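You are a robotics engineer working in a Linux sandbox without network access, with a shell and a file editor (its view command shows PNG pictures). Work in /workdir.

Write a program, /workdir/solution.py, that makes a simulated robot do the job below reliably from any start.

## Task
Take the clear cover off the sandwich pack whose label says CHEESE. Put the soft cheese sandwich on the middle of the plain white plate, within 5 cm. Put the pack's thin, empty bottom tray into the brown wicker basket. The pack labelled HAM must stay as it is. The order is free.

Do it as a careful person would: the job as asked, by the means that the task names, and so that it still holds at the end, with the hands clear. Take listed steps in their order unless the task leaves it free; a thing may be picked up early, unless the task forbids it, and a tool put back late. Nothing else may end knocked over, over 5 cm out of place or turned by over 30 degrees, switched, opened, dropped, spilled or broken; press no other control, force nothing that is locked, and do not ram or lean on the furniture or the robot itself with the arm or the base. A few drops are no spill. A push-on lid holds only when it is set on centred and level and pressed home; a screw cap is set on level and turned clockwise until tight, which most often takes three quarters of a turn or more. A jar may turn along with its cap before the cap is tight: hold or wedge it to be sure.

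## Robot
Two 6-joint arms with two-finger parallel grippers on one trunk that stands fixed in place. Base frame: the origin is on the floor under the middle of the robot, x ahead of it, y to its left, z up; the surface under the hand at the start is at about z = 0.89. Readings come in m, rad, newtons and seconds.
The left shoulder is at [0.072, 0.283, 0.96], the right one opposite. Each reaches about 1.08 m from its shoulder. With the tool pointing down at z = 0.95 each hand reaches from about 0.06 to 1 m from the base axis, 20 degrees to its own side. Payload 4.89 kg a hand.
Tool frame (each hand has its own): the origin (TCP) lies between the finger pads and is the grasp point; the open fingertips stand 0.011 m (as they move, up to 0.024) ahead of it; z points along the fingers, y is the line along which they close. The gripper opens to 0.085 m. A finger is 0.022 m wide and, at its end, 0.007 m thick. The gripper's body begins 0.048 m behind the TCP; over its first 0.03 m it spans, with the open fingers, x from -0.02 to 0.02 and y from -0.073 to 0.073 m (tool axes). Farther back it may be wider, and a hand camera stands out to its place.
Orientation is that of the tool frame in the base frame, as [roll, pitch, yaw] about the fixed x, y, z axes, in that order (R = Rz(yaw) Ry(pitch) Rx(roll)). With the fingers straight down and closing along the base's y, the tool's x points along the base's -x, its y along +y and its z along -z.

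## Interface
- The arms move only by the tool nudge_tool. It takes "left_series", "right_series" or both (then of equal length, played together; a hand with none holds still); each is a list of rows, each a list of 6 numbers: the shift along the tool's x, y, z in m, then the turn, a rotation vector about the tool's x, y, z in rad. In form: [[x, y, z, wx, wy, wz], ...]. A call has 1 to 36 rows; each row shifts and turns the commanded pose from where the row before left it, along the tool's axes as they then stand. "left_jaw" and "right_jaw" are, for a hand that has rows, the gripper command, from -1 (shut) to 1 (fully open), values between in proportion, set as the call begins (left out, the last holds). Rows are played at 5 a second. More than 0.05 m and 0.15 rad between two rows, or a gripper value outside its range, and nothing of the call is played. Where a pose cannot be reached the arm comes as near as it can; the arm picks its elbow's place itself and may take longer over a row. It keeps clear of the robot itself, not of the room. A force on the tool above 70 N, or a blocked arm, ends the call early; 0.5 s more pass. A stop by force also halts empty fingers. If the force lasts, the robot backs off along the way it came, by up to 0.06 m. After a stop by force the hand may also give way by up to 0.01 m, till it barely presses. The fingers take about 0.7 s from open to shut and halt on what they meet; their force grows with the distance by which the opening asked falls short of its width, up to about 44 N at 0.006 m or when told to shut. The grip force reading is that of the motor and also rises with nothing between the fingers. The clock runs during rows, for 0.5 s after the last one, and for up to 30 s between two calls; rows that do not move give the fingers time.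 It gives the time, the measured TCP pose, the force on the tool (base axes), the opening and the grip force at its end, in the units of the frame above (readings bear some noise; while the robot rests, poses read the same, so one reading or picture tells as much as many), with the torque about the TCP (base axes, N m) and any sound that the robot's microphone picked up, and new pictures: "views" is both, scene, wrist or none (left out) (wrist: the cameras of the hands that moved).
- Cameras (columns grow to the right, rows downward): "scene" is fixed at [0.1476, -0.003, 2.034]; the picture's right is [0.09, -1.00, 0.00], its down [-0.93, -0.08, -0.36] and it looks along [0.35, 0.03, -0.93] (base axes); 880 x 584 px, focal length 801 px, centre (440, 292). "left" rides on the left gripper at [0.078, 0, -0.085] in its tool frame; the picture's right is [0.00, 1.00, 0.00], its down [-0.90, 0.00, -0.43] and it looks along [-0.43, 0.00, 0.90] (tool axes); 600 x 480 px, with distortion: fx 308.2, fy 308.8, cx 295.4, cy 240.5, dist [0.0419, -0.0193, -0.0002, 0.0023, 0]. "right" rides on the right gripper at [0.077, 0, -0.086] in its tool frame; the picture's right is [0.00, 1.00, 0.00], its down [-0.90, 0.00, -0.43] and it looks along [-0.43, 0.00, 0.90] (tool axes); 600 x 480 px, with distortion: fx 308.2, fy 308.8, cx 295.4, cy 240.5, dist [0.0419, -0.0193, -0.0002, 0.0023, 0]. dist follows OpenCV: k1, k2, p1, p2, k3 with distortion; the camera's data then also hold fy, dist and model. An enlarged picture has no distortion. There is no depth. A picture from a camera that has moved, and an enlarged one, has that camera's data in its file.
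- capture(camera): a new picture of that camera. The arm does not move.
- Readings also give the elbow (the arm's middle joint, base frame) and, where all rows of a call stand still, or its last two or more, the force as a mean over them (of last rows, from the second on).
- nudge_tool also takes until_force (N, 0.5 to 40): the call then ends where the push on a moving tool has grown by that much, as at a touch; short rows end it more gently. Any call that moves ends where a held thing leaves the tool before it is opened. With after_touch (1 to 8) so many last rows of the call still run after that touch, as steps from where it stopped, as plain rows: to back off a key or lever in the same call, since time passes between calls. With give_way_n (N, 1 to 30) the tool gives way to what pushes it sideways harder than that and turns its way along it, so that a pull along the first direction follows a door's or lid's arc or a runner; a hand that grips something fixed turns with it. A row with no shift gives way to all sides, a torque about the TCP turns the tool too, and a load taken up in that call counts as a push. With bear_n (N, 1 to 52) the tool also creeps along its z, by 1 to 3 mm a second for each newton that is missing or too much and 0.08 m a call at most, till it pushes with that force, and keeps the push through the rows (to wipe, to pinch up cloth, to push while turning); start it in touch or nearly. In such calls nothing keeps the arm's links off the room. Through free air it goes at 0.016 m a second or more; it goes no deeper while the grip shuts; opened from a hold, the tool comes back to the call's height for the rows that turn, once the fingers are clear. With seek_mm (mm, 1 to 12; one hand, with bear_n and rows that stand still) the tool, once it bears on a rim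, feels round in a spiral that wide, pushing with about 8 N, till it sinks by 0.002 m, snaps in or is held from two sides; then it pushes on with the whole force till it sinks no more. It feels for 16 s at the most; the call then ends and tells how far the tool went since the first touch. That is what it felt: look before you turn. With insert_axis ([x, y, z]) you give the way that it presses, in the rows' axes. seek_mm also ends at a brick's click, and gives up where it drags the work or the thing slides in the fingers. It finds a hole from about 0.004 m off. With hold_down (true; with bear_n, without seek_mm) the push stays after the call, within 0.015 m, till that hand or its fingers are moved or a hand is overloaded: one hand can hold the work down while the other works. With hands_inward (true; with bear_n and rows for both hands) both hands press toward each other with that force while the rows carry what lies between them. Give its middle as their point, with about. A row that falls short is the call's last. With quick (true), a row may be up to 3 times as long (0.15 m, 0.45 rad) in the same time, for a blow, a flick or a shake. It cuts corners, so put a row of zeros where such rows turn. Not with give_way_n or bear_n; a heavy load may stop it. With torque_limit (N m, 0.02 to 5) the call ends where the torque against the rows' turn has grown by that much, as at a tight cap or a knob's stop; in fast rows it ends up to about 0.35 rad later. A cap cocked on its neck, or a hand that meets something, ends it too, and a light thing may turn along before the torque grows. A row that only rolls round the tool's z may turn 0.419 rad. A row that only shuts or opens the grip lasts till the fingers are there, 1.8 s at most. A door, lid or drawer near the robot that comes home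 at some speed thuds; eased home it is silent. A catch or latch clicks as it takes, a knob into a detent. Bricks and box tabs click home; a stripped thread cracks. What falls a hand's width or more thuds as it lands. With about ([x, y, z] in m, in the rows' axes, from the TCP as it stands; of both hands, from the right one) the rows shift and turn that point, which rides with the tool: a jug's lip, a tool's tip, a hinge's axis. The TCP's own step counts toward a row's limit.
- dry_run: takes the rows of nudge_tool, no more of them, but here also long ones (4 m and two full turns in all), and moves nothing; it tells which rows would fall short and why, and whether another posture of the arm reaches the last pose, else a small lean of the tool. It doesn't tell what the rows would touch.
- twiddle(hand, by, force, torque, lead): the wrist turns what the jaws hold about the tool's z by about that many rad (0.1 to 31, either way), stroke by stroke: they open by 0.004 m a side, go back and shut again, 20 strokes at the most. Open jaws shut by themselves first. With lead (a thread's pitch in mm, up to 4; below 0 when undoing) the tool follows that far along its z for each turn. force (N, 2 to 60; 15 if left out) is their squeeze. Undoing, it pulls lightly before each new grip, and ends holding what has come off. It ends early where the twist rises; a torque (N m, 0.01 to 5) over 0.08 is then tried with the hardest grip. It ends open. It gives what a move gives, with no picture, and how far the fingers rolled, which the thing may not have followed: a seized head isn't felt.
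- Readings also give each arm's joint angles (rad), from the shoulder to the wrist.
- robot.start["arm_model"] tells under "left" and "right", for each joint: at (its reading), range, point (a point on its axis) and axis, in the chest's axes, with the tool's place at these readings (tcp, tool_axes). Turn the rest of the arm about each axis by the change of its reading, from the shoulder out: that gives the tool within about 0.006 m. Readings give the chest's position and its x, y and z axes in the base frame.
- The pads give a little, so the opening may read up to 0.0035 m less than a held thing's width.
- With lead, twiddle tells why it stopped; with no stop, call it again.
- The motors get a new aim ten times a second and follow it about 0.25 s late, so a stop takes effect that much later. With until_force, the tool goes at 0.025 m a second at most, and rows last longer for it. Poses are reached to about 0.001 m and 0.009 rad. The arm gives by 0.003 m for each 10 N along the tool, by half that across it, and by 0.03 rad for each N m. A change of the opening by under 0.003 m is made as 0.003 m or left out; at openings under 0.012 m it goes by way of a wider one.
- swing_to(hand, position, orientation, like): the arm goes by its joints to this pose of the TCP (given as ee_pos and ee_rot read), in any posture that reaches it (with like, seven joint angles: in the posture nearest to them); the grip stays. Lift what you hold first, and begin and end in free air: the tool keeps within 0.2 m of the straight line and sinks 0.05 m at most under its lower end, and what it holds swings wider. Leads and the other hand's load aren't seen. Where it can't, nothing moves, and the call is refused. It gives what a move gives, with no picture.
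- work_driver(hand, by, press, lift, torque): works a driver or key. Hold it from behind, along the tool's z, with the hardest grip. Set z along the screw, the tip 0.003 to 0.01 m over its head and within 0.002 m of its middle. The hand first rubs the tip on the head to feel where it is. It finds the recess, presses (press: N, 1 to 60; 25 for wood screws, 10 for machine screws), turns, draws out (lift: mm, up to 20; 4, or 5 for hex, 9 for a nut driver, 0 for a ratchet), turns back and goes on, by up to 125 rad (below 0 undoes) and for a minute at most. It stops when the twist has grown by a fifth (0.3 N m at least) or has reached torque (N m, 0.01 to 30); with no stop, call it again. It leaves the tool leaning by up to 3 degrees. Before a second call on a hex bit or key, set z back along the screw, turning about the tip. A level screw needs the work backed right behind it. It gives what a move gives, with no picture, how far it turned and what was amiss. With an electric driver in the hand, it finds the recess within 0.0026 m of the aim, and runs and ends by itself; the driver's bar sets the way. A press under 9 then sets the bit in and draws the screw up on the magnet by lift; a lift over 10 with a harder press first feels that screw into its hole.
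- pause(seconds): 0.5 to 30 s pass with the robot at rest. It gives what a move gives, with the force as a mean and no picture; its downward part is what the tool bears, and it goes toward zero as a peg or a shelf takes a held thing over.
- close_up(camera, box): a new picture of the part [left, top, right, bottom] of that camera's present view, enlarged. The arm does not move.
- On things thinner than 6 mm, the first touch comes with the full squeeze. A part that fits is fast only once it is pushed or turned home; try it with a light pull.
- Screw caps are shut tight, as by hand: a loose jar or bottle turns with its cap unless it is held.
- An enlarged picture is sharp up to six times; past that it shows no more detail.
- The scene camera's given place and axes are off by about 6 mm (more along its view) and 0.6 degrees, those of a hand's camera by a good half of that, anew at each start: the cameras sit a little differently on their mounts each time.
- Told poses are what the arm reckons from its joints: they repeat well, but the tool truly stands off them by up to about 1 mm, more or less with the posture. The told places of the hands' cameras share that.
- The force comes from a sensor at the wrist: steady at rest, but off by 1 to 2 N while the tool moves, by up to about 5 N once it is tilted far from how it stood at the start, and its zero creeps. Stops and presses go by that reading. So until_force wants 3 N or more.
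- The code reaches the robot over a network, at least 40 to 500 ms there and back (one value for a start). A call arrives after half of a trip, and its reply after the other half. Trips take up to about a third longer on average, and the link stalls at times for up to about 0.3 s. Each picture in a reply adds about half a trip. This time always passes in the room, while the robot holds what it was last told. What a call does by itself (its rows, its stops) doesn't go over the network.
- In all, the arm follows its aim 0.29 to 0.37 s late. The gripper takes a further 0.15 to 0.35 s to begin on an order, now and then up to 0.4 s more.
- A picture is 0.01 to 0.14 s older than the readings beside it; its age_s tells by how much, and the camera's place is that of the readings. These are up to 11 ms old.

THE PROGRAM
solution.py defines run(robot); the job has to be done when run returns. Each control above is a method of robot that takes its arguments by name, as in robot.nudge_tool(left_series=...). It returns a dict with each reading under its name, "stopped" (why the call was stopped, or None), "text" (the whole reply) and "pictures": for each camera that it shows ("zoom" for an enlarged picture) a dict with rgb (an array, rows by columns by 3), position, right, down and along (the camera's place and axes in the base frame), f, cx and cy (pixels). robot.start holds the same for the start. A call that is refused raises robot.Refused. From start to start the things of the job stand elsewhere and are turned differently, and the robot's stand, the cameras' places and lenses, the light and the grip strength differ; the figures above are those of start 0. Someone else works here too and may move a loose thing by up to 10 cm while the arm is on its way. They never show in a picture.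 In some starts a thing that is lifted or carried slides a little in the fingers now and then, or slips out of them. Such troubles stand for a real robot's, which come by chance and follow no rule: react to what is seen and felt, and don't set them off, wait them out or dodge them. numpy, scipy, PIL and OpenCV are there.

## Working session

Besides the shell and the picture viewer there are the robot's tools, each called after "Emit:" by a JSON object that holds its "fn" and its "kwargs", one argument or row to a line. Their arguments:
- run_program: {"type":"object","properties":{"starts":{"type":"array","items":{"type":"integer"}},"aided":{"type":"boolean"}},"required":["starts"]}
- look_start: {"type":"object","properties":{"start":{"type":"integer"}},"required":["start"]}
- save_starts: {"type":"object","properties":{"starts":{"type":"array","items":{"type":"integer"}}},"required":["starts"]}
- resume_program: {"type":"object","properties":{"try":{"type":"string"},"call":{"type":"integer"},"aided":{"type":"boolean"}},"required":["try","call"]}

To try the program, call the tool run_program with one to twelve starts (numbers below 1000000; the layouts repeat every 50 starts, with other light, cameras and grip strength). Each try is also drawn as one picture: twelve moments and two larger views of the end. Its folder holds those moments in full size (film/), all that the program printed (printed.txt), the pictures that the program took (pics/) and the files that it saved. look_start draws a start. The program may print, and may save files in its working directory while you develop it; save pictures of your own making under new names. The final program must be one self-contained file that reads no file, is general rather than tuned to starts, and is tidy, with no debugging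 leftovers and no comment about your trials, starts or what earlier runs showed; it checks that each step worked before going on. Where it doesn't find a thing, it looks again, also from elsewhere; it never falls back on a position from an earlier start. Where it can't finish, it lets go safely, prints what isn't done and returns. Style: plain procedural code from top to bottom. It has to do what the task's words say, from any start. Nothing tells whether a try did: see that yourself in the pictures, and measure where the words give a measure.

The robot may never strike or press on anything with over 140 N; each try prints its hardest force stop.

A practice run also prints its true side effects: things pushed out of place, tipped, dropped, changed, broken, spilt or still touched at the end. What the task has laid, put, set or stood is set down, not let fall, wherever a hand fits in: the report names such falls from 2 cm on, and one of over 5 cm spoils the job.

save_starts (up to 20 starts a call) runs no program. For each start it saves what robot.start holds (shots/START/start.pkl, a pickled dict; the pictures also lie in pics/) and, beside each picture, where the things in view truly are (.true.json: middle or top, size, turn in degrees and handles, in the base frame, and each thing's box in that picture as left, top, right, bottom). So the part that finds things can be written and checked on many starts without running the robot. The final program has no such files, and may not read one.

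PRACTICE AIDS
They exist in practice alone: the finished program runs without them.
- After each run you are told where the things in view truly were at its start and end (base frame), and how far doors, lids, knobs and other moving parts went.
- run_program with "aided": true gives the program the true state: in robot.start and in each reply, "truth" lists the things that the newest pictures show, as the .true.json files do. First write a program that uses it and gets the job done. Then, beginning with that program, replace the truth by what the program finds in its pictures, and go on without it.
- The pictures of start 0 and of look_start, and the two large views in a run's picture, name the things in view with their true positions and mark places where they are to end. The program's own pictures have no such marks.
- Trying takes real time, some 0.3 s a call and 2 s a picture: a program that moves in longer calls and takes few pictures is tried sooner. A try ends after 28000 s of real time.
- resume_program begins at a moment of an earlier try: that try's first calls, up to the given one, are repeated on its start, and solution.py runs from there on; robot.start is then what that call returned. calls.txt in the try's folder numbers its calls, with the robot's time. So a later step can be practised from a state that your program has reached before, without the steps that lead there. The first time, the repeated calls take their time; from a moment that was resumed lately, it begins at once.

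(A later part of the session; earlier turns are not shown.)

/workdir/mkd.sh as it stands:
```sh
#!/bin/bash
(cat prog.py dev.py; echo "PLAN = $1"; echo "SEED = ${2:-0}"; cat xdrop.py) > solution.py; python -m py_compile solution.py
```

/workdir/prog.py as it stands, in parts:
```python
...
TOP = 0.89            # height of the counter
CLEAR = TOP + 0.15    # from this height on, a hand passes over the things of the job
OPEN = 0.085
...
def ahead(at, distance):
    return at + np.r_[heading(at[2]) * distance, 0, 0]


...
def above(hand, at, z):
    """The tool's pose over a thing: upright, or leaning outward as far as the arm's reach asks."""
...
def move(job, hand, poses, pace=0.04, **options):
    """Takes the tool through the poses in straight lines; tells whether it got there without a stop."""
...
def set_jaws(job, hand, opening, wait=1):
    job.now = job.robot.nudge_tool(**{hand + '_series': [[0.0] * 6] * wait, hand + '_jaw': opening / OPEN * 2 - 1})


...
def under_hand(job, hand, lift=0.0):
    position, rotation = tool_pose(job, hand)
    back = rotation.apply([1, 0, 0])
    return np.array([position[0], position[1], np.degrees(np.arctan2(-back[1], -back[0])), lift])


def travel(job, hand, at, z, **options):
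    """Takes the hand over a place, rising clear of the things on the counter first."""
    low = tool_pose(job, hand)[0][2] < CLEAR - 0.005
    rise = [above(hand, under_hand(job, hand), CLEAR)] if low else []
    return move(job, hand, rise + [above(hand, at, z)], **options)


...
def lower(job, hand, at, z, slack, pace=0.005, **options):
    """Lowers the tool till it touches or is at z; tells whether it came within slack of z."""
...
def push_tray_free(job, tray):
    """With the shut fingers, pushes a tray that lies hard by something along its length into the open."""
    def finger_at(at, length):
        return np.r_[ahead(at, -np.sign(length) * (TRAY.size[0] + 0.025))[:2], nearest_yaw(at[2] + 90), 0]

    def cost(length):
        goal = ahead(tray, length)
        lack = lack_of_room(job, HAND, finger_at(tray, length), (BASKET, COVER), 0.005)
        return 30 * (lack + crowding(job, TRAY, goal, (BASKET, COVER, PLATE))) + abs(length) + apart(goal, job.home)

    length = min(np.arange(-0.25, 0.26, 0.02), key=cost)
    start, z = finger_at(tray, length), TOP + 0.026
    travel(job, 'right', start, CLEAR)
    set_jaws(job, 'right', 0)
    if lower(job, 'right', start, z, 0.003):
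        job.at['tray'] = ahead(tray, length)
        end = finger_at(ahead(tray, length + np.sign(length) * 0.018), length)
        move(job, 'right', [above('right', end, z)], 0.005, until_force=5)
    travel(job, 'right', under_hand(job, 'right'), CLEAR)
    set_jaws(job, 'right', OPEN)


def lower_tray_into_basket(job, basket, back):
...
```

Emit:
{"fn": "run_program", "kwargs": {
  "starts": [33,34,35,36,37,38,39,1],
  "aided": true
}}

```text
start 33: the program ran to its end; ended at 332 s after 142 calls; force stops 0; side effects: none; picture: runs/043_start33/film.png
truly, at the start (base frame, m): sandwich pack middle [0.62, -0.05, 0.894], turned -90.0 degrees; cheese sandwich middle [0.619, -0.051, 0.915]; side plate middle [0.525, 0.462, 0.9], turned 165.0 degrees; wicker basket middle [0.651, -0.307, 0.939], turned 12.0 degrees; sandwich pack cover middle [0.616, -0.05, 0.939], turned -90.0 degrees
truly, at the end (base frame, m): sandwich pack middle [0.544, -0.156, 0.895], turned 127.0 degrees; cheese sandwich middle [0.528, 0.459, 0.918]; side plate middle [0.525, 0.462, 0.9], turned 165.0 degrees; wicker basket middle [0.651, -0.307, 0.939], turned 12.0 degrees; fork middle [0.577, -0.691, 0.907], turned -37.0 degrees; fork middle [0.558, -0.715, 0.903], turned -34.0 degrees; spotted plate middle [0.55, -0.75, 0.899], turned -90.0 degrees; sandwich pack cover middle [0.756, 0.535, 0.939], turned -96.0 degrees; ham sandwich middle [0.76, 0.535, 0.916]
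truly, parts that move: top drawer slides from 0 (shut) to 380 (open) mm: 0 at the start, 0 to 0 on the way, 0 at the end; toaster browning dial turns from 0 (shut) to 250 (open) degrees: 100 at the start, 100 to 100 on the way, 100 at the end
Not done: put the tray into the basket.

start 34: the program ran to its end; ended at 242 s after 104 calls; force stops 0; side effects: none; picture: runs/043_start34/film.png
truly, at the start (base frame, m): sandwich pack middle [0.62, -0.05, 0.894], turned -90.0 degrees; cheese sandwich middle [0.619, -0.051, 0.915]; side plate middle [0.728, 0.177, 0.9], turned -58.0 degrees; wicker basket middle [0.714, -0.313, 0.939], turned 74.0 degrees; sandwich pack cover middle [0.616, -0.05, 0.939], turned -90.0 degrees
truly, at the end (base frame, m): 
truly, parts that move: microwave door turns from 0 (shut) to 98 (open) degrees: 0 at the start, 0 to 0 on the way, 0 at the end
The job is done.

start 35: the program ran to its end; ended at 359 s after 126 calls; force stops 0; side effects: none; picture: runs/043_start35/film.png
truly, at the start (base frame, m): sandwich pack middle [0.62, -0.1, 0.894], turned -90.0 degrees; cheese sandwich middle [0.619, -0.101, 0.915]; side plate middle [0.646, 0.166, 0.9], turned 8.0 degrees; wicker basket middle [0.727, -0.344, 0.939], turned 11.0 degrees; sandwich pack cover middle [0.616, -0.1, 0.939], turned -90.0 degrees
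truly, at the end (base frame, m): sandwich pack middle [0.728, -0.345, 0.9], turned -79.0 degrees; cheese sandwich middle [0.65, 0.167, 0.918]; side plate middle [0.646, 0.166, 0.9], turned 8.0 degrees; wicker basket middle [0.727, -0.344, 0.939], turned 11.0 degrees; fork middle [0.577, -0.741, 0.907], turned -37.0 degrees; fork middle [0.558, -0.765, 0.903], turned -34.0 degrees; mug middle [0.72, 0.615, 0.937], turned -140.0 degrees; sandwich pack cover middle [0.756, 0.485, 0.939], turned -96.0 degrees; spotted plate middle [0.55, -0.8, 0.899], turned -90.0 degrees; ham sandwich middle [0.76, 0.485, 0.916]
The job is done.

start 36: the program ran to its end; ended at 264 s after 114 calls; force stops 0; side effects: none; picture: runs/043_start36/film.png
truly, at the start (base frame, m): sandwich pack middle [0.57, -0.05, 0.894], turned -90.0 degrees; cheese sandwich middle [0.569, -0.051, 0.915]; side plate middle [0.586, 0.227, 0.9], turned 12.0 degrees; wicker basket middle [0.745, -0.316, 0.939], turned 54.0 degrees; sandwich pack cover middle [0.566, -0.05, 0.939], turned -90.0 degrees
truly, at the end (base frame, m): sandwich pack middle [0.793, -0.277, 0.9], turned 145.0 degrees; cheese sandwich middle [0.589, 0.228, 0.918]; side plate middle [0.586, 0.227, 0.9], turned 12.0 degrees; wicker basket middle [0.792, -0.277, 0.939], turned 54.0 degrees; fork middle [0.527, -0.691, 0.907], turned -37.0 degrees; fork middle [0.508, -0.715, 0.903], turned -34.0 degrees; spotted plate middle [0.5, -0.75, 0.899], turned -90.0 degrees; sandwich pack cover middle [0.706, 0.535, 0.939], turned -96.0 degrees; ham sandwich middle [0.71, 0.535, 0.916]; microwave door middle [0.675, -0.752, 1.043], turned to 0.0 degrees (shut 0.0, open 98.0); mug middle [0.67, 0.665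, 0.937], turned -140.0 degrees; sandwich pack middle [0.71, 0.535, 0.894], turned -96.0 degrees
truly, parts that move: microwave door turns from 0 (shut) to 98 (open) degrees: 0 at the start, 0 to 0 on the way, 0 at the end
The job is done.

start 37: the program ran to its end; ended at 244 s after 115 calls; force stops 0; side effects: none; picture: runs/043_start37/film.png
truly, at the start (base frame, m): sandwich pack middle [0.67, -0.1, 0.894], turned -90.0 degrees; cheese sandwich middle [0.669, -0.101, 0.915]; side plate middle [0.564, 0.346, 0.9], turned 68.0 degrees; wicker basket middle [0.781, -0.442, 0.939], turned -3.0 degrees
truly, at the end (base frame, m): 
truly, parts that move: microwave door turns from 0 (shut) to 98 (open) degrees: 0 at the start, 0 to 0 on the way, 0 at the end; top drawer slides from 0 (shut) to 380 (open) mm: 0 at the start, 0 to 0 on the way, 0 at the end
The job is done.

start 38: the program ran to its end; ended at 296 s after 113 calls; force stops 0; side effects: none; picture: runs/043_start38/film.png
truly, at the start (base frame, m): sandwich pack middle [0.67, -0.15, 0.894], turned -90.0 degrees; cheese sandwich middle [0.669, -0.151, 0.915]; side plate middle [0.762, 0.098, 0.9], turned 172.0 degrees; wicker basket middle [0.869, -0.378, 0.939], turned 150.0 degrees; sandwich pack cover middle [0.666, -0.15, 0.939], turned -90.0 degrees
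truly, at the end (base frame, m): sandwich pack middle [0.682, -0.322, 0.946], turned -120.0 degrees; cheese sandwich middle [0.766, 0.098, 0.918]; side plate middle [0.762, 0.098, 0.9], turned 172.0 degrees; wicker basket middle [0.869, -0.378, 0.939], turned 150.0 degrees
The tray is nowhere to be seen.
Not done: put the tray into the basket.

start 39: the program ran to its end; ended at 253 s after 115 calls; force stops 0; side effects: none; picture: runs/043_start39/film.png
truly, at the start (base frame, m): sandwich pack middle [0.67, -0.1, 0.894], turned -90.0 degrees; cheese sandwich middle [0.669, -0.101, 0.915]; side plate middle [0.559, 0.264, 0.9], turned -33.0 degrees; wicker basket middle [0.678, -0.399, 0.939], turned 22.0 degrees
truly, at the end (base frame, m): 
truly, parts that move: microwave door turns from 0 (shut) to 98 (open) degrees: 0 at the start, 0 to 0 on the way, 0 at the end; top drawer slides from 0 (shut) to 380 (open) mm: 0 at the start, 0 to 0 on the way, 0 at the end
The job is done.

start 1: the program ran to its end; ended at 271 s after 114 calls; force stops 0; side effects: none; picture: runs/043_start1/film.png
truly, at the start (base frame, m): sandwich pack middle [0.57, -0.05, 0.894], turned -90.0 degrees; cheese sandwich middle [0.569, -0.051, 0.915]; side plate middle [0.633, 0.18, 0.9], turned 81.0 degrees; wicker basket middle [0.763, -0.301, 0.939], turned -117.0 degrees; sandwich pack cover middle [0.566, -0.05, 0.939], turned -90.0 degrees
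truly, at the end (base frame, m): sandwich pack middle [0.763, -0.299, 0.9], turned -26.0 degrees; cheese sandwich middle [0.637, 0.18, 0.918]; side plate middle [0.633, 0.18, 0.9], turned 81.0 degrees; wicker basket middle [0.763, -0.301, 0.939], turned -117.0 degrees; fork middle [0.527, -0.691, 0.907], turned -37.0 degrees; fork middle [0.508, -0.715, 0.903], turned -34.0 degrees; spotted plate middle [0.5, -0.75, 0.899], turned -90.0 degrees; sandwich pack cover middle [0.706, 0.535, 0.939], turned -96.0 degrees; ham sandwich middle [0.71, 0.535, 0.916]; microwave door middle [0.675, -0.752, 1.043], turned to 0.0 degrees (shut 0.0, open 98.0); mug middle [0.67, 0.665, 0.937], turned -140.0 degrees; sandwich pack middle [0.71, 0.535, 0.894], turned -96.0 degrees
truly, parts that move: microwave door turns from 0 (shut) to 98 (open) degrees: 0 at the start, 0 to 0 on the way, 0 at the end
The job is done.
```

```bash
cd /workdir && for s in 33 34 35 36 37 38 39 1; do echo == $s; grep '!\|tray_hold\|push_tray_free\|close_in tray' runs/043_start$s/log.txt | grep -v 'heard: pop\|set_jaws\|travel' | sed 's/L \[[^]]*\] [^ ]* [^ ]* //' | cut -c1-200 | head -30; done
```

```text
== 33
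 65  146.5 - close_in tray [ 0.437  -0.0485 -1.1854 -0.0014] err -0.0 0.5 -1.2
 65  146.5 - tray_hold  0.06 0.02 
 72  159.9 ! DROP put_tray_in_basket 0.033 [ 0.5001 -0.2035  6.068   1.0572] [('sandwich pack', [0.55, -0.157, 0.895], 124.0, 180), ('wicker basket', [0.651, -0.307, 0.939], 12.0, 0)]
 78  169.3 - close_in tray [ 0.55   -0.1562 33.0301 -0.0051] err -0.0 0.8 -1.0
 78  169.3 - tray_hold  None 
 81  180.3 . move<lower<push_tray_free<put_tray_in_basket R [0.6387, -0.0981, 0.929] 0.0 14.0 stopped in row 24 (right hand): the force on the tool changed by as much as was asked; the
 82  181.4 . move<lower<push_tray_free<put_tray_in_basket R [0.6387, -0.0979, 0.9286] 0.0 14.5 stopped in row 2 (right hand): the force on the tool changed by as much as was asked; the 
 82  181.4 ! lower  False 
 84  184.8 - push_tray_free  None 
 86  189.6 - close_in tray [ 0.549  -0.1561 33.3635 -0.0055] err -0.0 0.9 -0.6
 86  189.6 - tray_hold  None 
 89  200.7 . move<lower<push_tray_free<put_tray_in_basket R [0.6387, -0.0982, 0.9278] 0.0 12.3 stopped in row 25 (right hand): the force on the tool changed by as much as was asked; the
 90  201.7 . move<lower<push_tray_free<put_tray_in_basket R [0.6384, -0.0979, 0.9275] 0.0 12.8 stopped in row 2 (right hand): the force on the tool changed by as much as was asked; the 
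 90  201.7 ! lower  False 
 92  205.1 - push_tray_free  None 
 94  209.8 - close_in tray [ 0.5485 -0.1562 33.5529 -0.0054] err 0.5 0.8 -0.4
 94  209.8 - tray_hold  None 
 97  221.7 . move<lower<push_tray_free<put_tray_in_basket R [0.6375, -0.0976, 0.9283] 0.0 17.1 stopped in row 25 (right hand): the force on the tool changed by as much as was asked; the
 98  222.8 . move<lower<push_tray_free<put_tray_in_basket R [0.6382, -0.0976, 0.9269] 0.0 17.0 stopped in row 3 (right hand): the force on the tool changed by as much as was asked; the 
 98  222.8 ! lower  False 
100  226.4 - push_tray_free  None 
102  231.2 - close_in tray [ 0.548  -0.1562 33.8907 -0.0048] err -0.0 0.8 -1.1
102  231.2 - tray_hold  None 
105  242.2 . move<lower<push_tray_free<put_tray_in_basket R [0.6367, -0.0969, 0.9282] 0.0 16.6 stopped in row 25 (right hand): the force on the tool changed by as much as was asked; the
106  243.3 . move<lower<push_tray_free<put_tray_in_basket R [0.6363, -0.0965, 0.9278] 0.0 17.1 stopped in row 2 (right hand): the force on the tool changed by as much as was asked; the 
106  243.3 ! lower  False 
108  246.4 - push_tray_free  None 
110  251.2 - close_in tray [ 0.547  -0.156  34.3339 -0.0062] err 0.0 -0.0 -0.7
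110  251.2 - tray_hold  None 
113  262.2 . move<lower<push_tray_free<put_tray_in_basket R [0.6353, -0.0955, 0.9283] 0.0 17.5 stopped in row 25 (right hand): the force on the tool changed by as much as was asked; the
== 34
 66  164.7 - close_in tray [ 0.4355 -0.0504 -0.4414  0.0008] err 0.5 -0.4 -0.4
 66  164.7 - tray_hold  0.06 0.02 
 73  180.1 ! DROP put_tray_in_basket 0.048 [ 0.5249 -0.2918 25.2699  1.0503] [('sandwich pack', [0.544, -0.234, 0.894], -40.0, 0), ('wicker basket', [0.714, -0.313, 0.939], 74.0, 0)]
 79  190.1 - close_in tray [ 0.5443 -0.2352 49.7864  0.0008] err 0.3 -1.2 -0.2
 79  190.1 - tray_hold  0.0 0.0 
 86  203.4 ! DROP put_tray_in_basket 0.035 [ 0.5962 -0.2649 58.6423  1.0514] [('sandwich pack', [0.562, -0.19, 0.894], 160.0, 180), ('wicker basket', [0.714, -0.313, 0.939], 74.0, 0)]
 92  213.3 - close_in tray [ 0.5626 -0.1895 69.8252 -0.0036] err 0.6 0.5 -0.2
 92  213.3 - tray_hold  0.0 0.0 
== 35
 69  193.3 - close_in tray [ 0.4347 -0.1007 -0.254  -0.0002] err 0.7 -0.7 -0.3
 69  193.3 - tray_hold  0.06 0.02 
 76  210.9 ! DROP put_tray_in_basket 0.022 [ 0.5534 -0.2569  6.5549  1.0583] [('sandwich pack', [0.596, -0.186, 0.894], 100.0, 180), ('wicker basket', [0.727, -0.344, 0.939], 11.0, 0)]
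 82  223.8 - close_in tray [ 0.5963 -0.1871  9.7111 -0.0039] err 0.3 -1.1 -0.3
 82  223.8 - tray_hold  None 
 85  236.7 . move<lower<push_tray_free<put_tray_in_basket R [0.7015, -0.1687, 0.915] 0.0 15.2 
 86  244.5 . move<push_tray_free<put_tray_in_basket R [0.5332, -0.1967, 0.9147] 0.0 14.7 
 88  248.9 - push_tray_free  None 
 91  258.0 - close_in tray [ 0.4421 -0.2112 10.1532 -0.0017] err 0.1 -0.2 1.2
 91  258.0 - tray_hold  0.0 0.0 
 98  273.8 ! DROP put_tray_in_basket 0.033 [ 0.5624 -0.2651 10.4622  1.0489] [('sandwich pack', [0.631, -0.208, 0.895], -52.0, 0), ('wicker basket', [0.727, -0.344, 0.939], 11.0, 0)]
104  286.3 - close_in tray [ 0.6306 -0.2091 38.2066  0.0011] err -0.4 -1.1 0.2
104  286.3 - tray_hold  None 
107  299.0 . move<lower<push_tray_free<put_tray_in_basket R [0.5476, -0.2755, 0.9153] 0.0 14.6 
108  307.3 . move<push_tray_free<put_tray_in_basket R [0.6887, -0.164, 0.9151] 0.0 14.5 
109  312.0 . move<push_tray_free<put_tray_in_basket R [0.7601, -0.1087, 0.9146] 0.0 14.9 
111  316.2 - push_tray_free  None 
114  325.0 - close_in tray [ 0.8585 -0.109  16.9623 -0.0006] err -0.5 -1.0 -0.0
114  325.0 - tray_hold  0.0 0.0 
== 36
 66  153.0 - close_in tray [ 0.3846 -0.0517  0.1603 -0.0001] err 0.6 -0.7 0.2
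 66  153.0 - tray_hold  0.06 0.02 
 73  167.3 ! DROP put_tray_in_basket 0.075 [ 0.5137 -0.2971 21.9352  1.0519] [('sandwich pack', [0.622, -0.233, 0.894], -24.0, 0), ('wicker basket', [0.745, -0.316, 0.939], 54.0, 0)]
 79  177.2 - close_in tray [ 0.6239 -0.233  66.4755 -0.0003] err 1.9 -0.0 0.5
 79  177.2 - tray_hold  None 
 80  180.9 ! MOVED wicker basket [0.745, -0.316, 0.939] 54.0 [0.792, -0.277, 0.939] 54.0
 82  189.1 . move<lower<push_tray_free<put_tray_in_basket R [0.6662, -0.1366, 0.9155] 0.0 26.0 
 83  197.0 . move<push_tray_free<put_tray_in_basket R [0.5958, -0.2976, 0.9157] 0.0 25.9 
 84  201.2 . move<push_tray_free<put_tray_in_basket R [0.56, -0.3792, 0.9158] 0.0 26.4 
 86  204.7 - push_tray_free  None 
 89  212.0 - close_in tray [ 0.5241 -0.465  66.9841  0.0002] err 1.1 -1.0 1.0
 89  212.0 - tray_hold  0.0 0.0 
 96  225.1 ! DROP put_tray_in_basket 0.052 [ 0.632  -0.3897 62.0333  1.052 ] [('sandwich pack', [0.598, -0.291, 0.894], 173.0, 180), ('wicker basket', [0.792, -0.277, 0.939], 54.0, 0)]
102  235.3 - close_in tray [ 0.6005 -0.2908 83.2151 -0.0039] err 2.5 0.2 0.2
102  235.3 - tray_hold  -0.06 0.0 
== 37
 77  170.2 - close_in tray [ 0.484  -0.0979  0.1249 -0.0004] err -0.0 0.1 0.1
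 77  170.2 - tray_hold  0.06 0.02 
 84  183.8 ! DROP put_tray_in_basket 0.067 [ 0.5402 -0.3145 -0.7487  1.0481] [('sandwich pack', [0.599, -0.303, 0.894], -37.0, 0), ('wicker basket', [0.781, -0.442, 0.939], -3.0, 0)]
 90  194.7 - close_in tray [ 0.5998 -0.3016 53.399   0.    ] err 0.8 1.4 0.4
 90  194.7 - tray_hold  0.06 0.0 
 97  207.0 ! DROP put_tray_in_basket 0.024 [ 0.5874 -0.3725 34.9862  1.0497] [('sandwich pack', [0.547, -0.251, 0.894], 159.0, 180), ('wicker basket', [0.781, -0.442, 0.939], -3.0, 0)]
103  217.0 - close_in tray [ 0.5472 -0.249  68.9572 -0.0039] err 0.2 2.0 -0.0
103  217.0 - tray_hold  0.0 0.0 
== 38
 66  186.3 - close_in tray [ 0.4859 -0.1516  0.0273 -0.0008] err 0.9 -0.6 0.0
 66  186.3 - tray_hold  0.06 0.02 
 73  202.1 ! DROP put_tray_in_basket 0.026 [  0.6442  -0.3302 -15.1647   1.0548] [('sandwich pack', [0.639, -0.317, 0.894], -120.0, 0), ('wicker basket', [0.869, -0.378, 0.939], 150.0, 0)]
 79  213.9 - close_in tray [  0.6403  -0.3172 -30.8001  -0.0017] err 1.3 -0.2 -0.8
 79  213.9 - tray_hold  0.0 0.0 
 80  216.6 ! grasp tray False 
 83  224.5 - close_in tray [  0.5959  -0.2624 -30.8308  -0.0019] err 0.9 -0.4 -0.8
 83  224.5 - tray_hold  -0.06 0.0 
 90  239.8 ! DROP put_tray_in_basket 0.053 [  0.7327  -0.3664 -30.7527   1.0467] [('sandwich pack', [0.682, -0.322, 0.946], -120.0, 41), ('wicker basket', [0.869, -0.378, 0.939], 150.0, 0)]
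 97  255.8 ! close_in tray None 
100  265.1 ! close_in tray None 
106  280.9 ! close_in tray None 
110  290.1 ! close_in tray None 
== 39
 66  156.4 - close_in tray [ 0.4842 -0.1017  0.2786 -0.0001] err 0.2 -0.7 0.3
 66  156.4 - tray_hold  0.06 0.02 
 73  170.2 ! DROP put_tray_in_basket 0.04 [ 0.5191 -0.3042  6.9076  1.0492] [('sandwich pack', [0.567, -0.275, 0.894], 142.0, 180), ('wicker basket', [0.678, -0.399, 0.939], 22.0, 0)]
 79  180.8 - close_in tray [ 0.5689 -0.2743 52.2737 -0.0025] err 1.9 0.7 0.3
 79  180.8 - tray_hold  -0.06 0.0 
 80  183.3 ! MOVED wicker basket [0.678, -0.399, 0.939] 22.0 [0.665, -0.467, 0.939] 21.0
 86  194.4 ! DROP put_tray_in_basket 0.038 [ 0.6422 -0.2508 40.9109  1.0512] [('sandwich pack', [0.612, -0.304, 0.894], 121.0, 180), ('wicker basket', [0.665, -0.467, 0.939], 21.0, 0)]
 93  206.3 - close_in tray [ 0.6134 -0.3035 30.6596 -0.0041] err 1.4 0.5 -0.3
 93  206.3 - tray_hold  -0.06 0.0 
 97  214.5 ! move<carry<carry<put_tray_in_basket R [0.6359, -0.2323, 0.9954] 0.0636 0.0 stopped in row 6 (right hand): the held thing left the tool; the commanded pose is now the
 97  214.5 ! carry  False 
103  225.4 - close_in tray [ 0.5842 -0.267  32.3288 -0.0031] err 1.2 -0.0 0.3
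103  225.4 - tray_hold  0.0 0.0 
== 1
 67  161.5 - close_in tray [ 0.3859 -0.05   -0.6943 -0.0012] err -0.1 -0.0 -0.7
 67  161.5 - tray_hold  0.06 0.02 
 74  177.1 ! DROP put_tray_in_basket 0.029 [ 0.5978 -0.2991 39.0682  1.0586] [('sandwich pack', [0.62, -0.232, 0.894], 121.0, 180), ('wicker basket', [0.763, -0.301, 0.939], -117.0, 0)]
 80  186.9 - close_in tray [ 0.6196 -0.2318 31.0457 -0.0052] err -0.4 0.2 0.0
 80  186.9 - tray_hold  0.06 0.0 
 87  200.2 ! DROP put_tray_in_basket 0.029 [ 0.6108 -0.2913 46.2942  1.0543] [('sandwich pack', [0.581, -0.149, 0.894], -81.0, 0), ('wicker basket', [0.763, -0.301, 0.939], -117.0, 0)]
 94  212.8 - close_in tray [ 0.5798 -0.1495  8.7266 -0.0012] err -1.2 -0.5 -0.3
 94  212.8 - tray_hold  None 
 97  224.3 . move<lower<push_tray_free<put_tray_in_basket R [0.6846, -0.1339, 0.9155] 0.0 23.9 
 98  231.1 . move<push_tray_free<put_tray_in_basket R [0.5392, -0.1562, 0.915] 0.0 24.4 
100  234.8 - push_tray_free  None 
102  242.6 - close_in tray [ 0.4474 -0.1694  8.2716 -0.0012] err -0.6 0.6 -0.7
102  242.6 - tray_hold  0.0 0.0 
```

View /workdir/runs/043_start33/film.png

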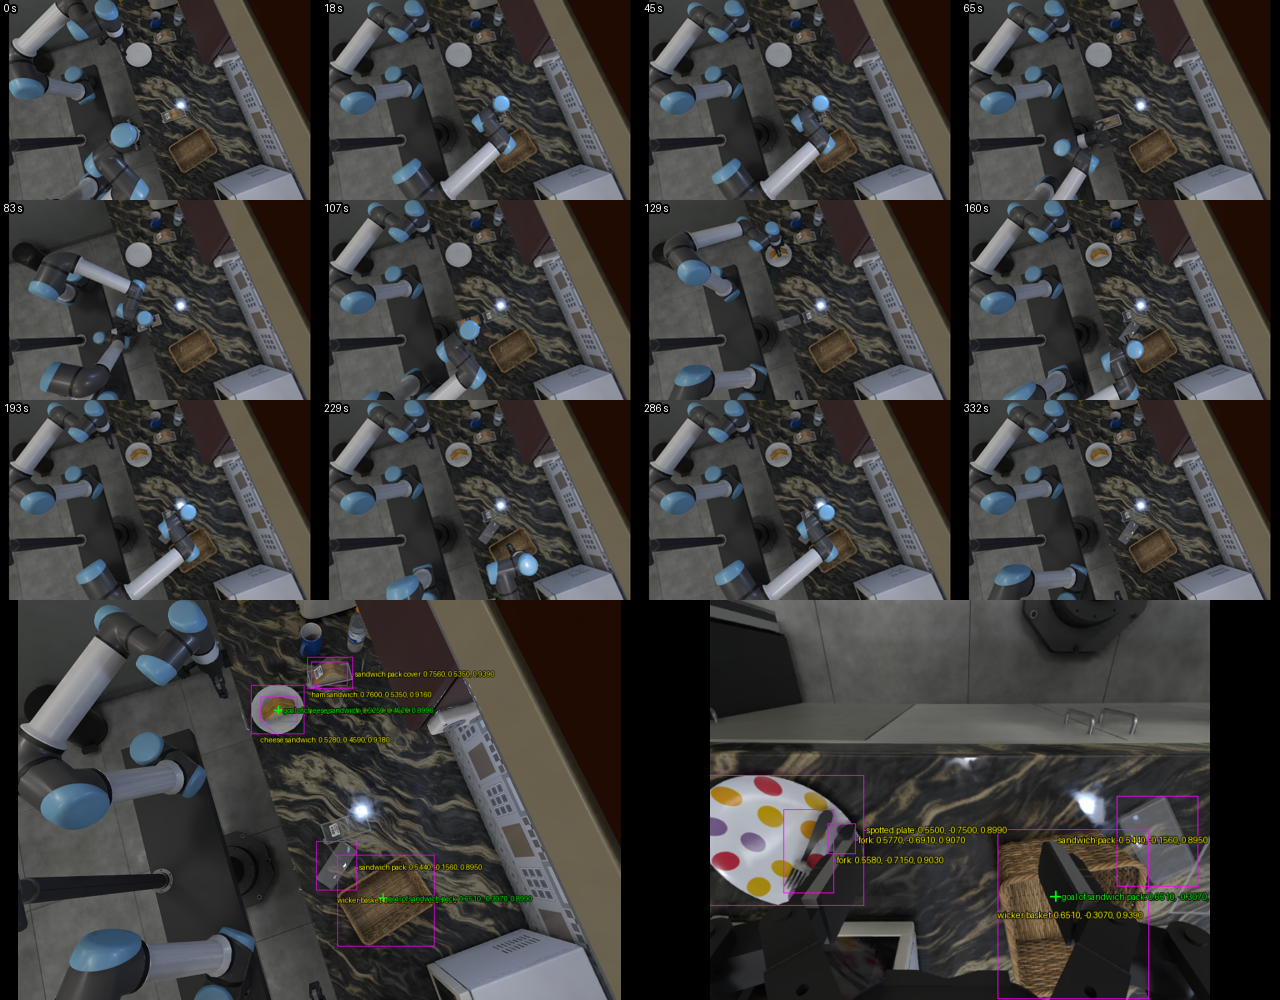

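```bash
cd /workdir && grep -c DROP runs/043_start*/log.txt; python - <<'EOF'
s = open('prog.py').read()
def between(a, b, new):
    global s
    i = s.index(a); j = s.index(b, i)
    s = s[:i] + new + s[j:]
between('''    length = min(np.arange(-0.25''', '''    travel(job, 'right', under_hand(job, 'right'), CLEAR)
    set_jaws(job, 'right', OPEN)''', '''    set_jaws(job, 'right', 0)
    for length in sorted((min(way * np.arange(0.04, 0.25, 0.02), key=cost) for way in (1, -1)), key=cost):
        start, z = finger_at(tray, length), TOP + 0.026
        if travel(job, 'right', start, CLEAR) and lower(job, 'right', start, z, 0.003):
            job.at['tray'] = ahead(tray, length)
            end = finger_at(ahead(tray, length + np.sign(length) * 0.018), length)
            move(job, 'right', [above('right', end, z)], 0.005, until_force=5)
            break
''')
open('prog.py', 'w').write(s)
EOF
./mkd.sh "dict(bring_pack_to_edge=[(0.1, 0.9)], take_cover_off=[(0.03, 0.7)], put_sandwich_on_plate=[(-0.04, 0.05)])"
```

```text
runs/043_start1/log.txt:2
runs/043_start33/log.txt:1
runs/043_start34/log.txt:2
runs/043_start35/log.txt:2
runs/043_start36/log.txt:2
runs/043_start37/log.txt:2
runs/043_start38/log.txt:2
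runs/043_start39/log.txt:2
```

Emit:
{"fn": "run_program", "kwargs": {
  "starts": [0,3,5,9,12,14,15,16,17,21],
  "aided": true
}}

```text
start 0: the program ran to its end; ended at 189 s after 92 calls; force stops 0; side effects: none; picture: runs/044_start0/film.png
truly, at the start (base frame, m): sandwich pack middle [0.57, -0.05, 0.894], turned -90.0 degrees; cheese sandwich middle [0.569, -0.051, 0.915]; side plate middle [0.449, 0.275, 0.9], turned 121.0 degrees; wicker basket middle [0.713, -0.303, 0.939], turned -23.0 degrees; sandwich pack cover middle [0.566, -0.05, 0.939], turned -90.0 degrees; sandwich pack cover middle [0.706, 0.535, 0.939], turned -96.0 degrees; ham sandwich middle [0.71, 0.535, 0.916]
truly, at the end (base frame, m): sandwich pack middle [0.384, -0.048, 0.894], turned -90.0 degrees; cheese sandwich middle [0.431, 0.205, 0.927]; side plate middle [0.449, 0.275, 0.9], turned 121.0 degrees; wicker basket middle [0.713, -0.303, 0.939], turned -23.0 degrees; fork middle [0.527, -0.691, 0.907], turned -37.0 degrees; fork middle [0.508, -0.715, 0.903], turned -34.0 degrees; spotted plate middle [0.5, -0.75, 0.899], turned -90.0 degrees; sandwich pack cover middle [0.706, 0.535, 0.939], turned -96.0 degrees; ham sandwich middle [0.71, 0.535, 0.916]; microwave door middle [0.675, -0.752, 1.043], turned to 0.0 degrees (shut 0.0, open 98.0); mug middle [0.67, 0.665, 0.937], turned -140.0 degrees; sandwich pack middle [0.71, 0.535, 0.894], turned -96.0 degrees; sandwich pack cover middle [0.522, -0.131, 0.924], turned 93.0 degrees
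truly, parts that move: microwave door turns from 0 (shut) to 98 (open) degrees: 0 at the start, 0 to 0 on the way, 0 at the end
The plate is nowhere to be seen.
Not done: put the sandwich on the plate; put the tray into the basket.

start 3: the program ran to its end; ended at 220 s after 91 calls; force stops 0; side effects: none; picture: runs/044_start3/film.png
truly, at the start (base frame, m): sandwich pack middle [0.62, -0.05, 0.894], turned -90.0 degrees; cheese sandwich middle [0.619, -0.051, 0.915]; side plate middle [0.601, 0.15, 0.9], turned -100.0 degrees; wicker basket middle [0.617, -0.365, 0.939], turned 55.0 degrees; sandwich pack cover middle [0.616, -0.05, 0.939], turned -90.0 degrees
truly, at the end (base frame, m): sandwich pack middle [0.434, -0.052, 0.894], turned -90.0 degrees; cheese sandwich middle [0.434, -0.053, 0.915]; side plate middle [0.601, 0.15, 0.9], turned -100.0 degrees; wicker basket middle [0.617, -0.365, 0.939], turned 55.0 degrees; fork middle [0.577, -0.691, 0.907], turned -37.0 degrees; fork middle [0.558, -0.715, 0.903], turned -34.0 degrees; spotted plate middle [0.55, -0.75, 0.899], turned -90.0 degrees; sandwich pack cover middle [0.756, 0.535, 0.939], turned -96.0 degrees; ham sandwich middle [0.76, 0.535, 0.916]
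truly, parts that move: microwave door turns from 0 (shut) to 98 (open) degrees: 0 at the start, 0 to 0 on the way, 0 at the end
The cover is nowhere to be seen.
The cover is nowhere to be seen.
Not done: take the cover off the CHEESE pack; put the sandwich on the plate; put the tray into the basket.

start 5: the program ran to its end; ended at 229 s after 93 calls; force stops 0; side effects: none; picture: runs/044_start5/film.png
truly, at the start (base frame, m): sandwich pack middle [0.67, -0.1, 0.894], turned -90.0 degrees; cheese sandwich middle [0.669, -0.1, 0.915]; side plate middle [0.694, 0.113, 0.9], turned -29.0 degrees; wicker basket middle [0.687, -0.413, 0.939], turned -159.0 degrees; sandwich pack cover middle [0.666, -0.1, 0.939], turned -90.0 degrees
truly, at the end (base frame, m): sandwich pack middle [0.484, -0.099, 0.894], turned -90.0 degrees; cheese sandwich middle [0.484, -0.1, 0.915]; side plate middle [0.694, 0.113, 0.9], turned -29.0 degrees; wicker basket middle [0.687, -0.413, 0.939], turned -159.0 degrees; fork middle [0.627, -0.741, 0.907], turned -37.0 degrees; fork middle [0.609, -0.765, 0.903], turned -34.0 degrees
truly, parts that move: microwave door turns from 0 (shut) to 98 (open) degrees: 0 at the start, 0 to 0 on the way, 0 at the end
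The cover is nowhere to be seen.
Not done: take the cover off the CHEESE pack; put the sandwich on the plate; put the tray into the basket.

start 9: the program ran to its end; ended at 327 s after 117 calls; force stops 0; side effects: none; picture: runs/044_start9/film.png
truly, at the start (base frame, m): sandwich pack middle [0.62, -0.15, 0.894], turned -90.0 degrees; cheese sandwich middle [0.619, -0.151, 0.915]; side plate middle [0.723, 0.174, 0.9], turned 169.0 degrees; wicker basket middle [0.799, -0.409, 0.939], turned 56.0 degrees; sandwich pack cover middle [0.616, -0.15, 0.939], turned -90.0 degrees
truly, at the end (base frame, m): sandwich pack middle [0.433, -0.151, 0.894], turned -90.0 degrees; cheese sandwich middle [0.432, -0.152, 0.915]; side plate middle [0.723, 0.174, 0.9], turned 169.0 degrees; wicker basket middle [0.799, -0.409, 0.939], turned 56.0 degrees; sandwich pack cover middle [0.461, -0.151, 0.951], turned -90.0 degrees; mug middle [0.72, 0.565, 0.937], turned -140.0 degrees; sandwich pack cover middle [0.756, 0.435, 0.939], turned -96.0 degrees; fork middle [0.577, -0.791, 0.907], turned -37.0 degrees; ham sandwich middle [0.76, 0.435, 0.916]
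truly, parts that move: microwave door turns from 0 (shut) to 98 (open) degrees: 0 at the start, 0 to 0 on the way, 0 at the end
Not done: take the cover off the CHEESE pack; put the sandwich on the plate; put the tray into the basket.

start 12: the program ran to its end; ended at 254 s after 115 calls; force stops 0; side effects: none; picture: runs/044_start12/film.png
truly, at the start (base frame, m): sandwich pack middle [0.57, -0.15, 0.894], turned -90.0 degrees; cheese sandwich middle [0.569, -0.15, 0.915]; side plate middle [0.486, 0.082, 0.9], turned -166.0 degrees; wicker basket middle [0.659, -0.364, 0.939], turned 118.0 degrees; sandwich pack cover middle [0.566, -0.15, 0.939], turned -90.0 degrees
truly, at the end (base frame, m): sandwich pack middle [0.386, -0.149, 0.894], turned -92.0 degrees; cheese sandwich middle [0.463, 0.035, 0.923]; side plate middle [0.486, 0.082, 0.9], turned -166.0 degrees; wicker basket middle [0.659, -0.364, 0.939], turned 118.0 degrees; mug middle [0.67, 0.565, 0.937], turned -140.0 degrees; sandwich pack cover middle [0.706, 0.435, 0.939], turned -96.0 degrees; ham sandwich middle [0.71, 0.435, 0.916]; sandwich pack middle [0.71, 0.435, 0.894], turned -96.0 degrees; fork middle [0.527, -0.791, 0.907], turned -37.0 degrees; fork middle [0.509, -0.815, 0.903], turned -34.0 degrees
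The plate is nowhere to be seen.
Not done: put the sandwich on the plate; put the tray into the basket.

start 14: the program ran to its end; ended at 262 s after 134 calls; force stops 0; side effects: none; picture: runs/044_start14/film.png
truly, at the start (base frame, m): sandwich pack middle [0.62, -0.1, 0.894], turned -90.0 degrees; cheese sandwich middle [0.619, -0.101, 0.915]; side plate middle [0.542, 0.393, 0.9], turned -4.0 degrees; wicker basket middle [0.726, -0.341, 0.939], turned 124.0 degrees; sandwich pack cover middle [0.616, -0.1, 0.939], turned -90.0 degrees
truly, at the end (base frame, m): sandwich pack middle [0.433, -0.1, 0.894], turned -93.0 degrees; cheese sandwich middle [0.526, 0.318, 0.928]; side plate middle [0.542, 0.393, 0.9], turned -4.0 degrees; wicker basket middle [0.726, -0.341, 0.939], turned 124.0 degrees; fork middle [0.577, -0.741, 0.907], turned -37.0 degrees; fork middle [0.558, -0.765, 0.903], turned -34.0 degrees; mug middle [0.72, 0.615, 0.937], turned -140.0 degrees; sandwich pack cover middle [0.756, 0.485, 0.939], turned -96.0 degrees; spotted plate middle [0.55, -0.8, 0.899], turned -90.0 degrees; ham sandwich middle [0.76, 0.485, 0.916]
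truly, parts that move: top drawer slides from 0 (shut) to 380 (open) mm: 0 at the start, 0 to 0 on the way, 0 at the end
The plate is nowhere to be seen.
Not done: put the sandwich on the plate; put the tray into the basket.

start 15: the program ran to its end; ended at 304 s after 137 calls; force stops 0; side effects: none; picture: runs/044_start15/film.png
truly, at the start (base frame, m): sandwich pack middle [0.62, -0.1, 0.894], turned -90.0 degrees; cheese sandwich middle [0.619, -0.1, 0.915]; side plate middle [0.755, 0.093, 0.9], turned -106.0 degrees; wicker basket middle [0.775, -0.369, 0.939], turned -67.0 degrees; sandwich pack cover middle [0.616, -0.1, 0.939], turned -90.0 degrees
truly, at the end (base frame, m): sandwich pack middle [0.776, -0.37, 0.9], turned -156.0 degrees; cheese sandwich middle [0.76, 0.093, 0.918]; side plate middle [0.755, 0.093, 0.9], turned -106.0 degrees; wicker basket middle [0.775, -0.369, 0.939], turned -67.0 degrees; fork middle [0.577, -0.741, 0.907], turned -37.0 degrees; fork middle [0.559, -0.765, 0.903], turned -34.0 degrees; mug middle [0.72, 0.615, 0.937], turned -140.0 degrees; sandwich pack cover middle [0.756, 0.485, 0.939], turned -96.0 degrees; spotted plate middle [0.55, -0.8, 0.899], turned -90.0 degrees; ham sandwich middle [0.76, 0.485, 0.916]
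truly, parts that move: microwave door turns from 0 (shut) to 98 (open) degrees: 0 at the start, 0 to 0 on the way, 0 at the end
The job is done.

start 16: the program ran to its end; ended at 375 s after 152 calls; force stops 0; side effects: none; picture: runs/044_start16/film.png
truly, at the start (base frame, m): sandwich pack middle [0.62, -0.05, 0.894], turned -90.0 degrees; cheese sandwich middle [0.619, -0.051, 0.915]; side plate middle [0.521, 0.247, 0.9], turned -54.0 degrees; wicker basket middle [0.763, -0.271, 0.939], turned 22.0 degrees; sandwich pack cover middle [0.616, -0.05, 0.939], turned -90.0 degrees
truly, at the end (base frame, m): sandwich pack middle [0.433, -0.049, 0.894], turned -90.0 degrees; cheese sandwich middle [0.432, -0.048, 0.915]; side plate middle [0.521, 0.247, 0.9], turned -54.0 degrees; wicker basket middle [0.763, -0.271, 0.939], turned 22.0 degrees; fork middle [0.577, -0.691, 0.907], turned -37.0 degrees; fork middle [0.558, -0.715, 0.903], turned -34.0 degrees; spotted plate middle [0.55, -0.75, 0.899], turned -90.0 degrees; sandwich pack cover middle [0.756, 0.535, 0.939], turned -96.0 degrees; ham sandwich middle [0.76, 0.535, 0.916]
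The cover is nowhere to be seen.
Not done: take the cover off the CHEESE pack; put the sandwich on the plate; put the tray into the basket.

start 17: the program ran to its end; ended at 276 s after 126 calls; force stops 0; side effects: none; picture: runs/044_start17/film.png
truly, at the start (base frame, m): sandwich pack middle [0.62, -0.1, 0.894], turned -90.0 degrees; cheese sandwich middle [0.619, -0.101, 0.915]; side plate middle [0.748, 0.112, 0.9], turned 138.0 degrees; wicker basket middle [0.645, -0.317, 0.939], turned 30.0 degrees; sandwich pack cover middle [0.616, -0.1, 0.939], turned -90.0 degrees
truly, at the end (base frame, m): sandwich pack middle [0.434, -0.101, 0.894], turned -90.0 degrees; cheese sandwich middle [0.687, 0.097, 0.925]; side plate middle [0.748, 0.112, 0.9], turned 138.0 degrees; wicker basket middle [0.58, -0.313, 0.939], turned 30.0 degrees; fork middle [0.577, -0.741, 0.907], turned -37.0 degrees; fork middle [0.558, -0.765, 0.903], turned -34.0 degrees; mug middle [0.72, 0.615, 0.937], turned -140.0 degrees; sandwich pack cover middle [0.756, 0.485, 0.939], turned -96.0 degrees; spotted plate middle [0.55, -0.8, 0.899], turned -90.0 degrees; ham sandwich middle [0.76, 0.485, 0.916]
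Not done: put the sandwich on the plate; put the tray into the basket.

start 21: the program ran to its end; ended at 263 s after 105 calls; force stops 0; side effects: none; picture: runs/044_start21/film.png
truly, at the start (base frame, m): sandwich pack middle [0.67, -0.1, 0.894], turned -90.0 degrees; cheese sandwich middle [0.669, -0.1, 0.915]; side plate middle [0.677, 0.187, 0.9], turned -70.0 degrees; wicker basket middle [0.647, -0.387, 0.939], turned -113.0 degrees; sandwich pack cover middle [0.666, -0.1, 0.939], turned -90.0 degrees
truly, at the end (base frame, m): sandwich pack middle [0.485, -0.099, 0.894], turned -90.0 degrees; cheese sandwich middle [0.596, 0.11, 0.927]; side plate middle [0.677, 0.187, 0.9], turned -71.0 degrees; wicker basket middle [0.647, -0.387, 0.939], turned -113.0 degrees; fork middle [0.627, -0.741, 0.907], turned -37.0 degrees; fork middle [0.609, -0.765, 0.903], turned -34.0 degrees
truly, parts that move: microwave door turns from 0 (shut) to 98 (open) degrees: 0 at the start, 0 to 0 on the way, 0 at the end
Not done: put the sandwich on the plate; put the tray into the basket.
```

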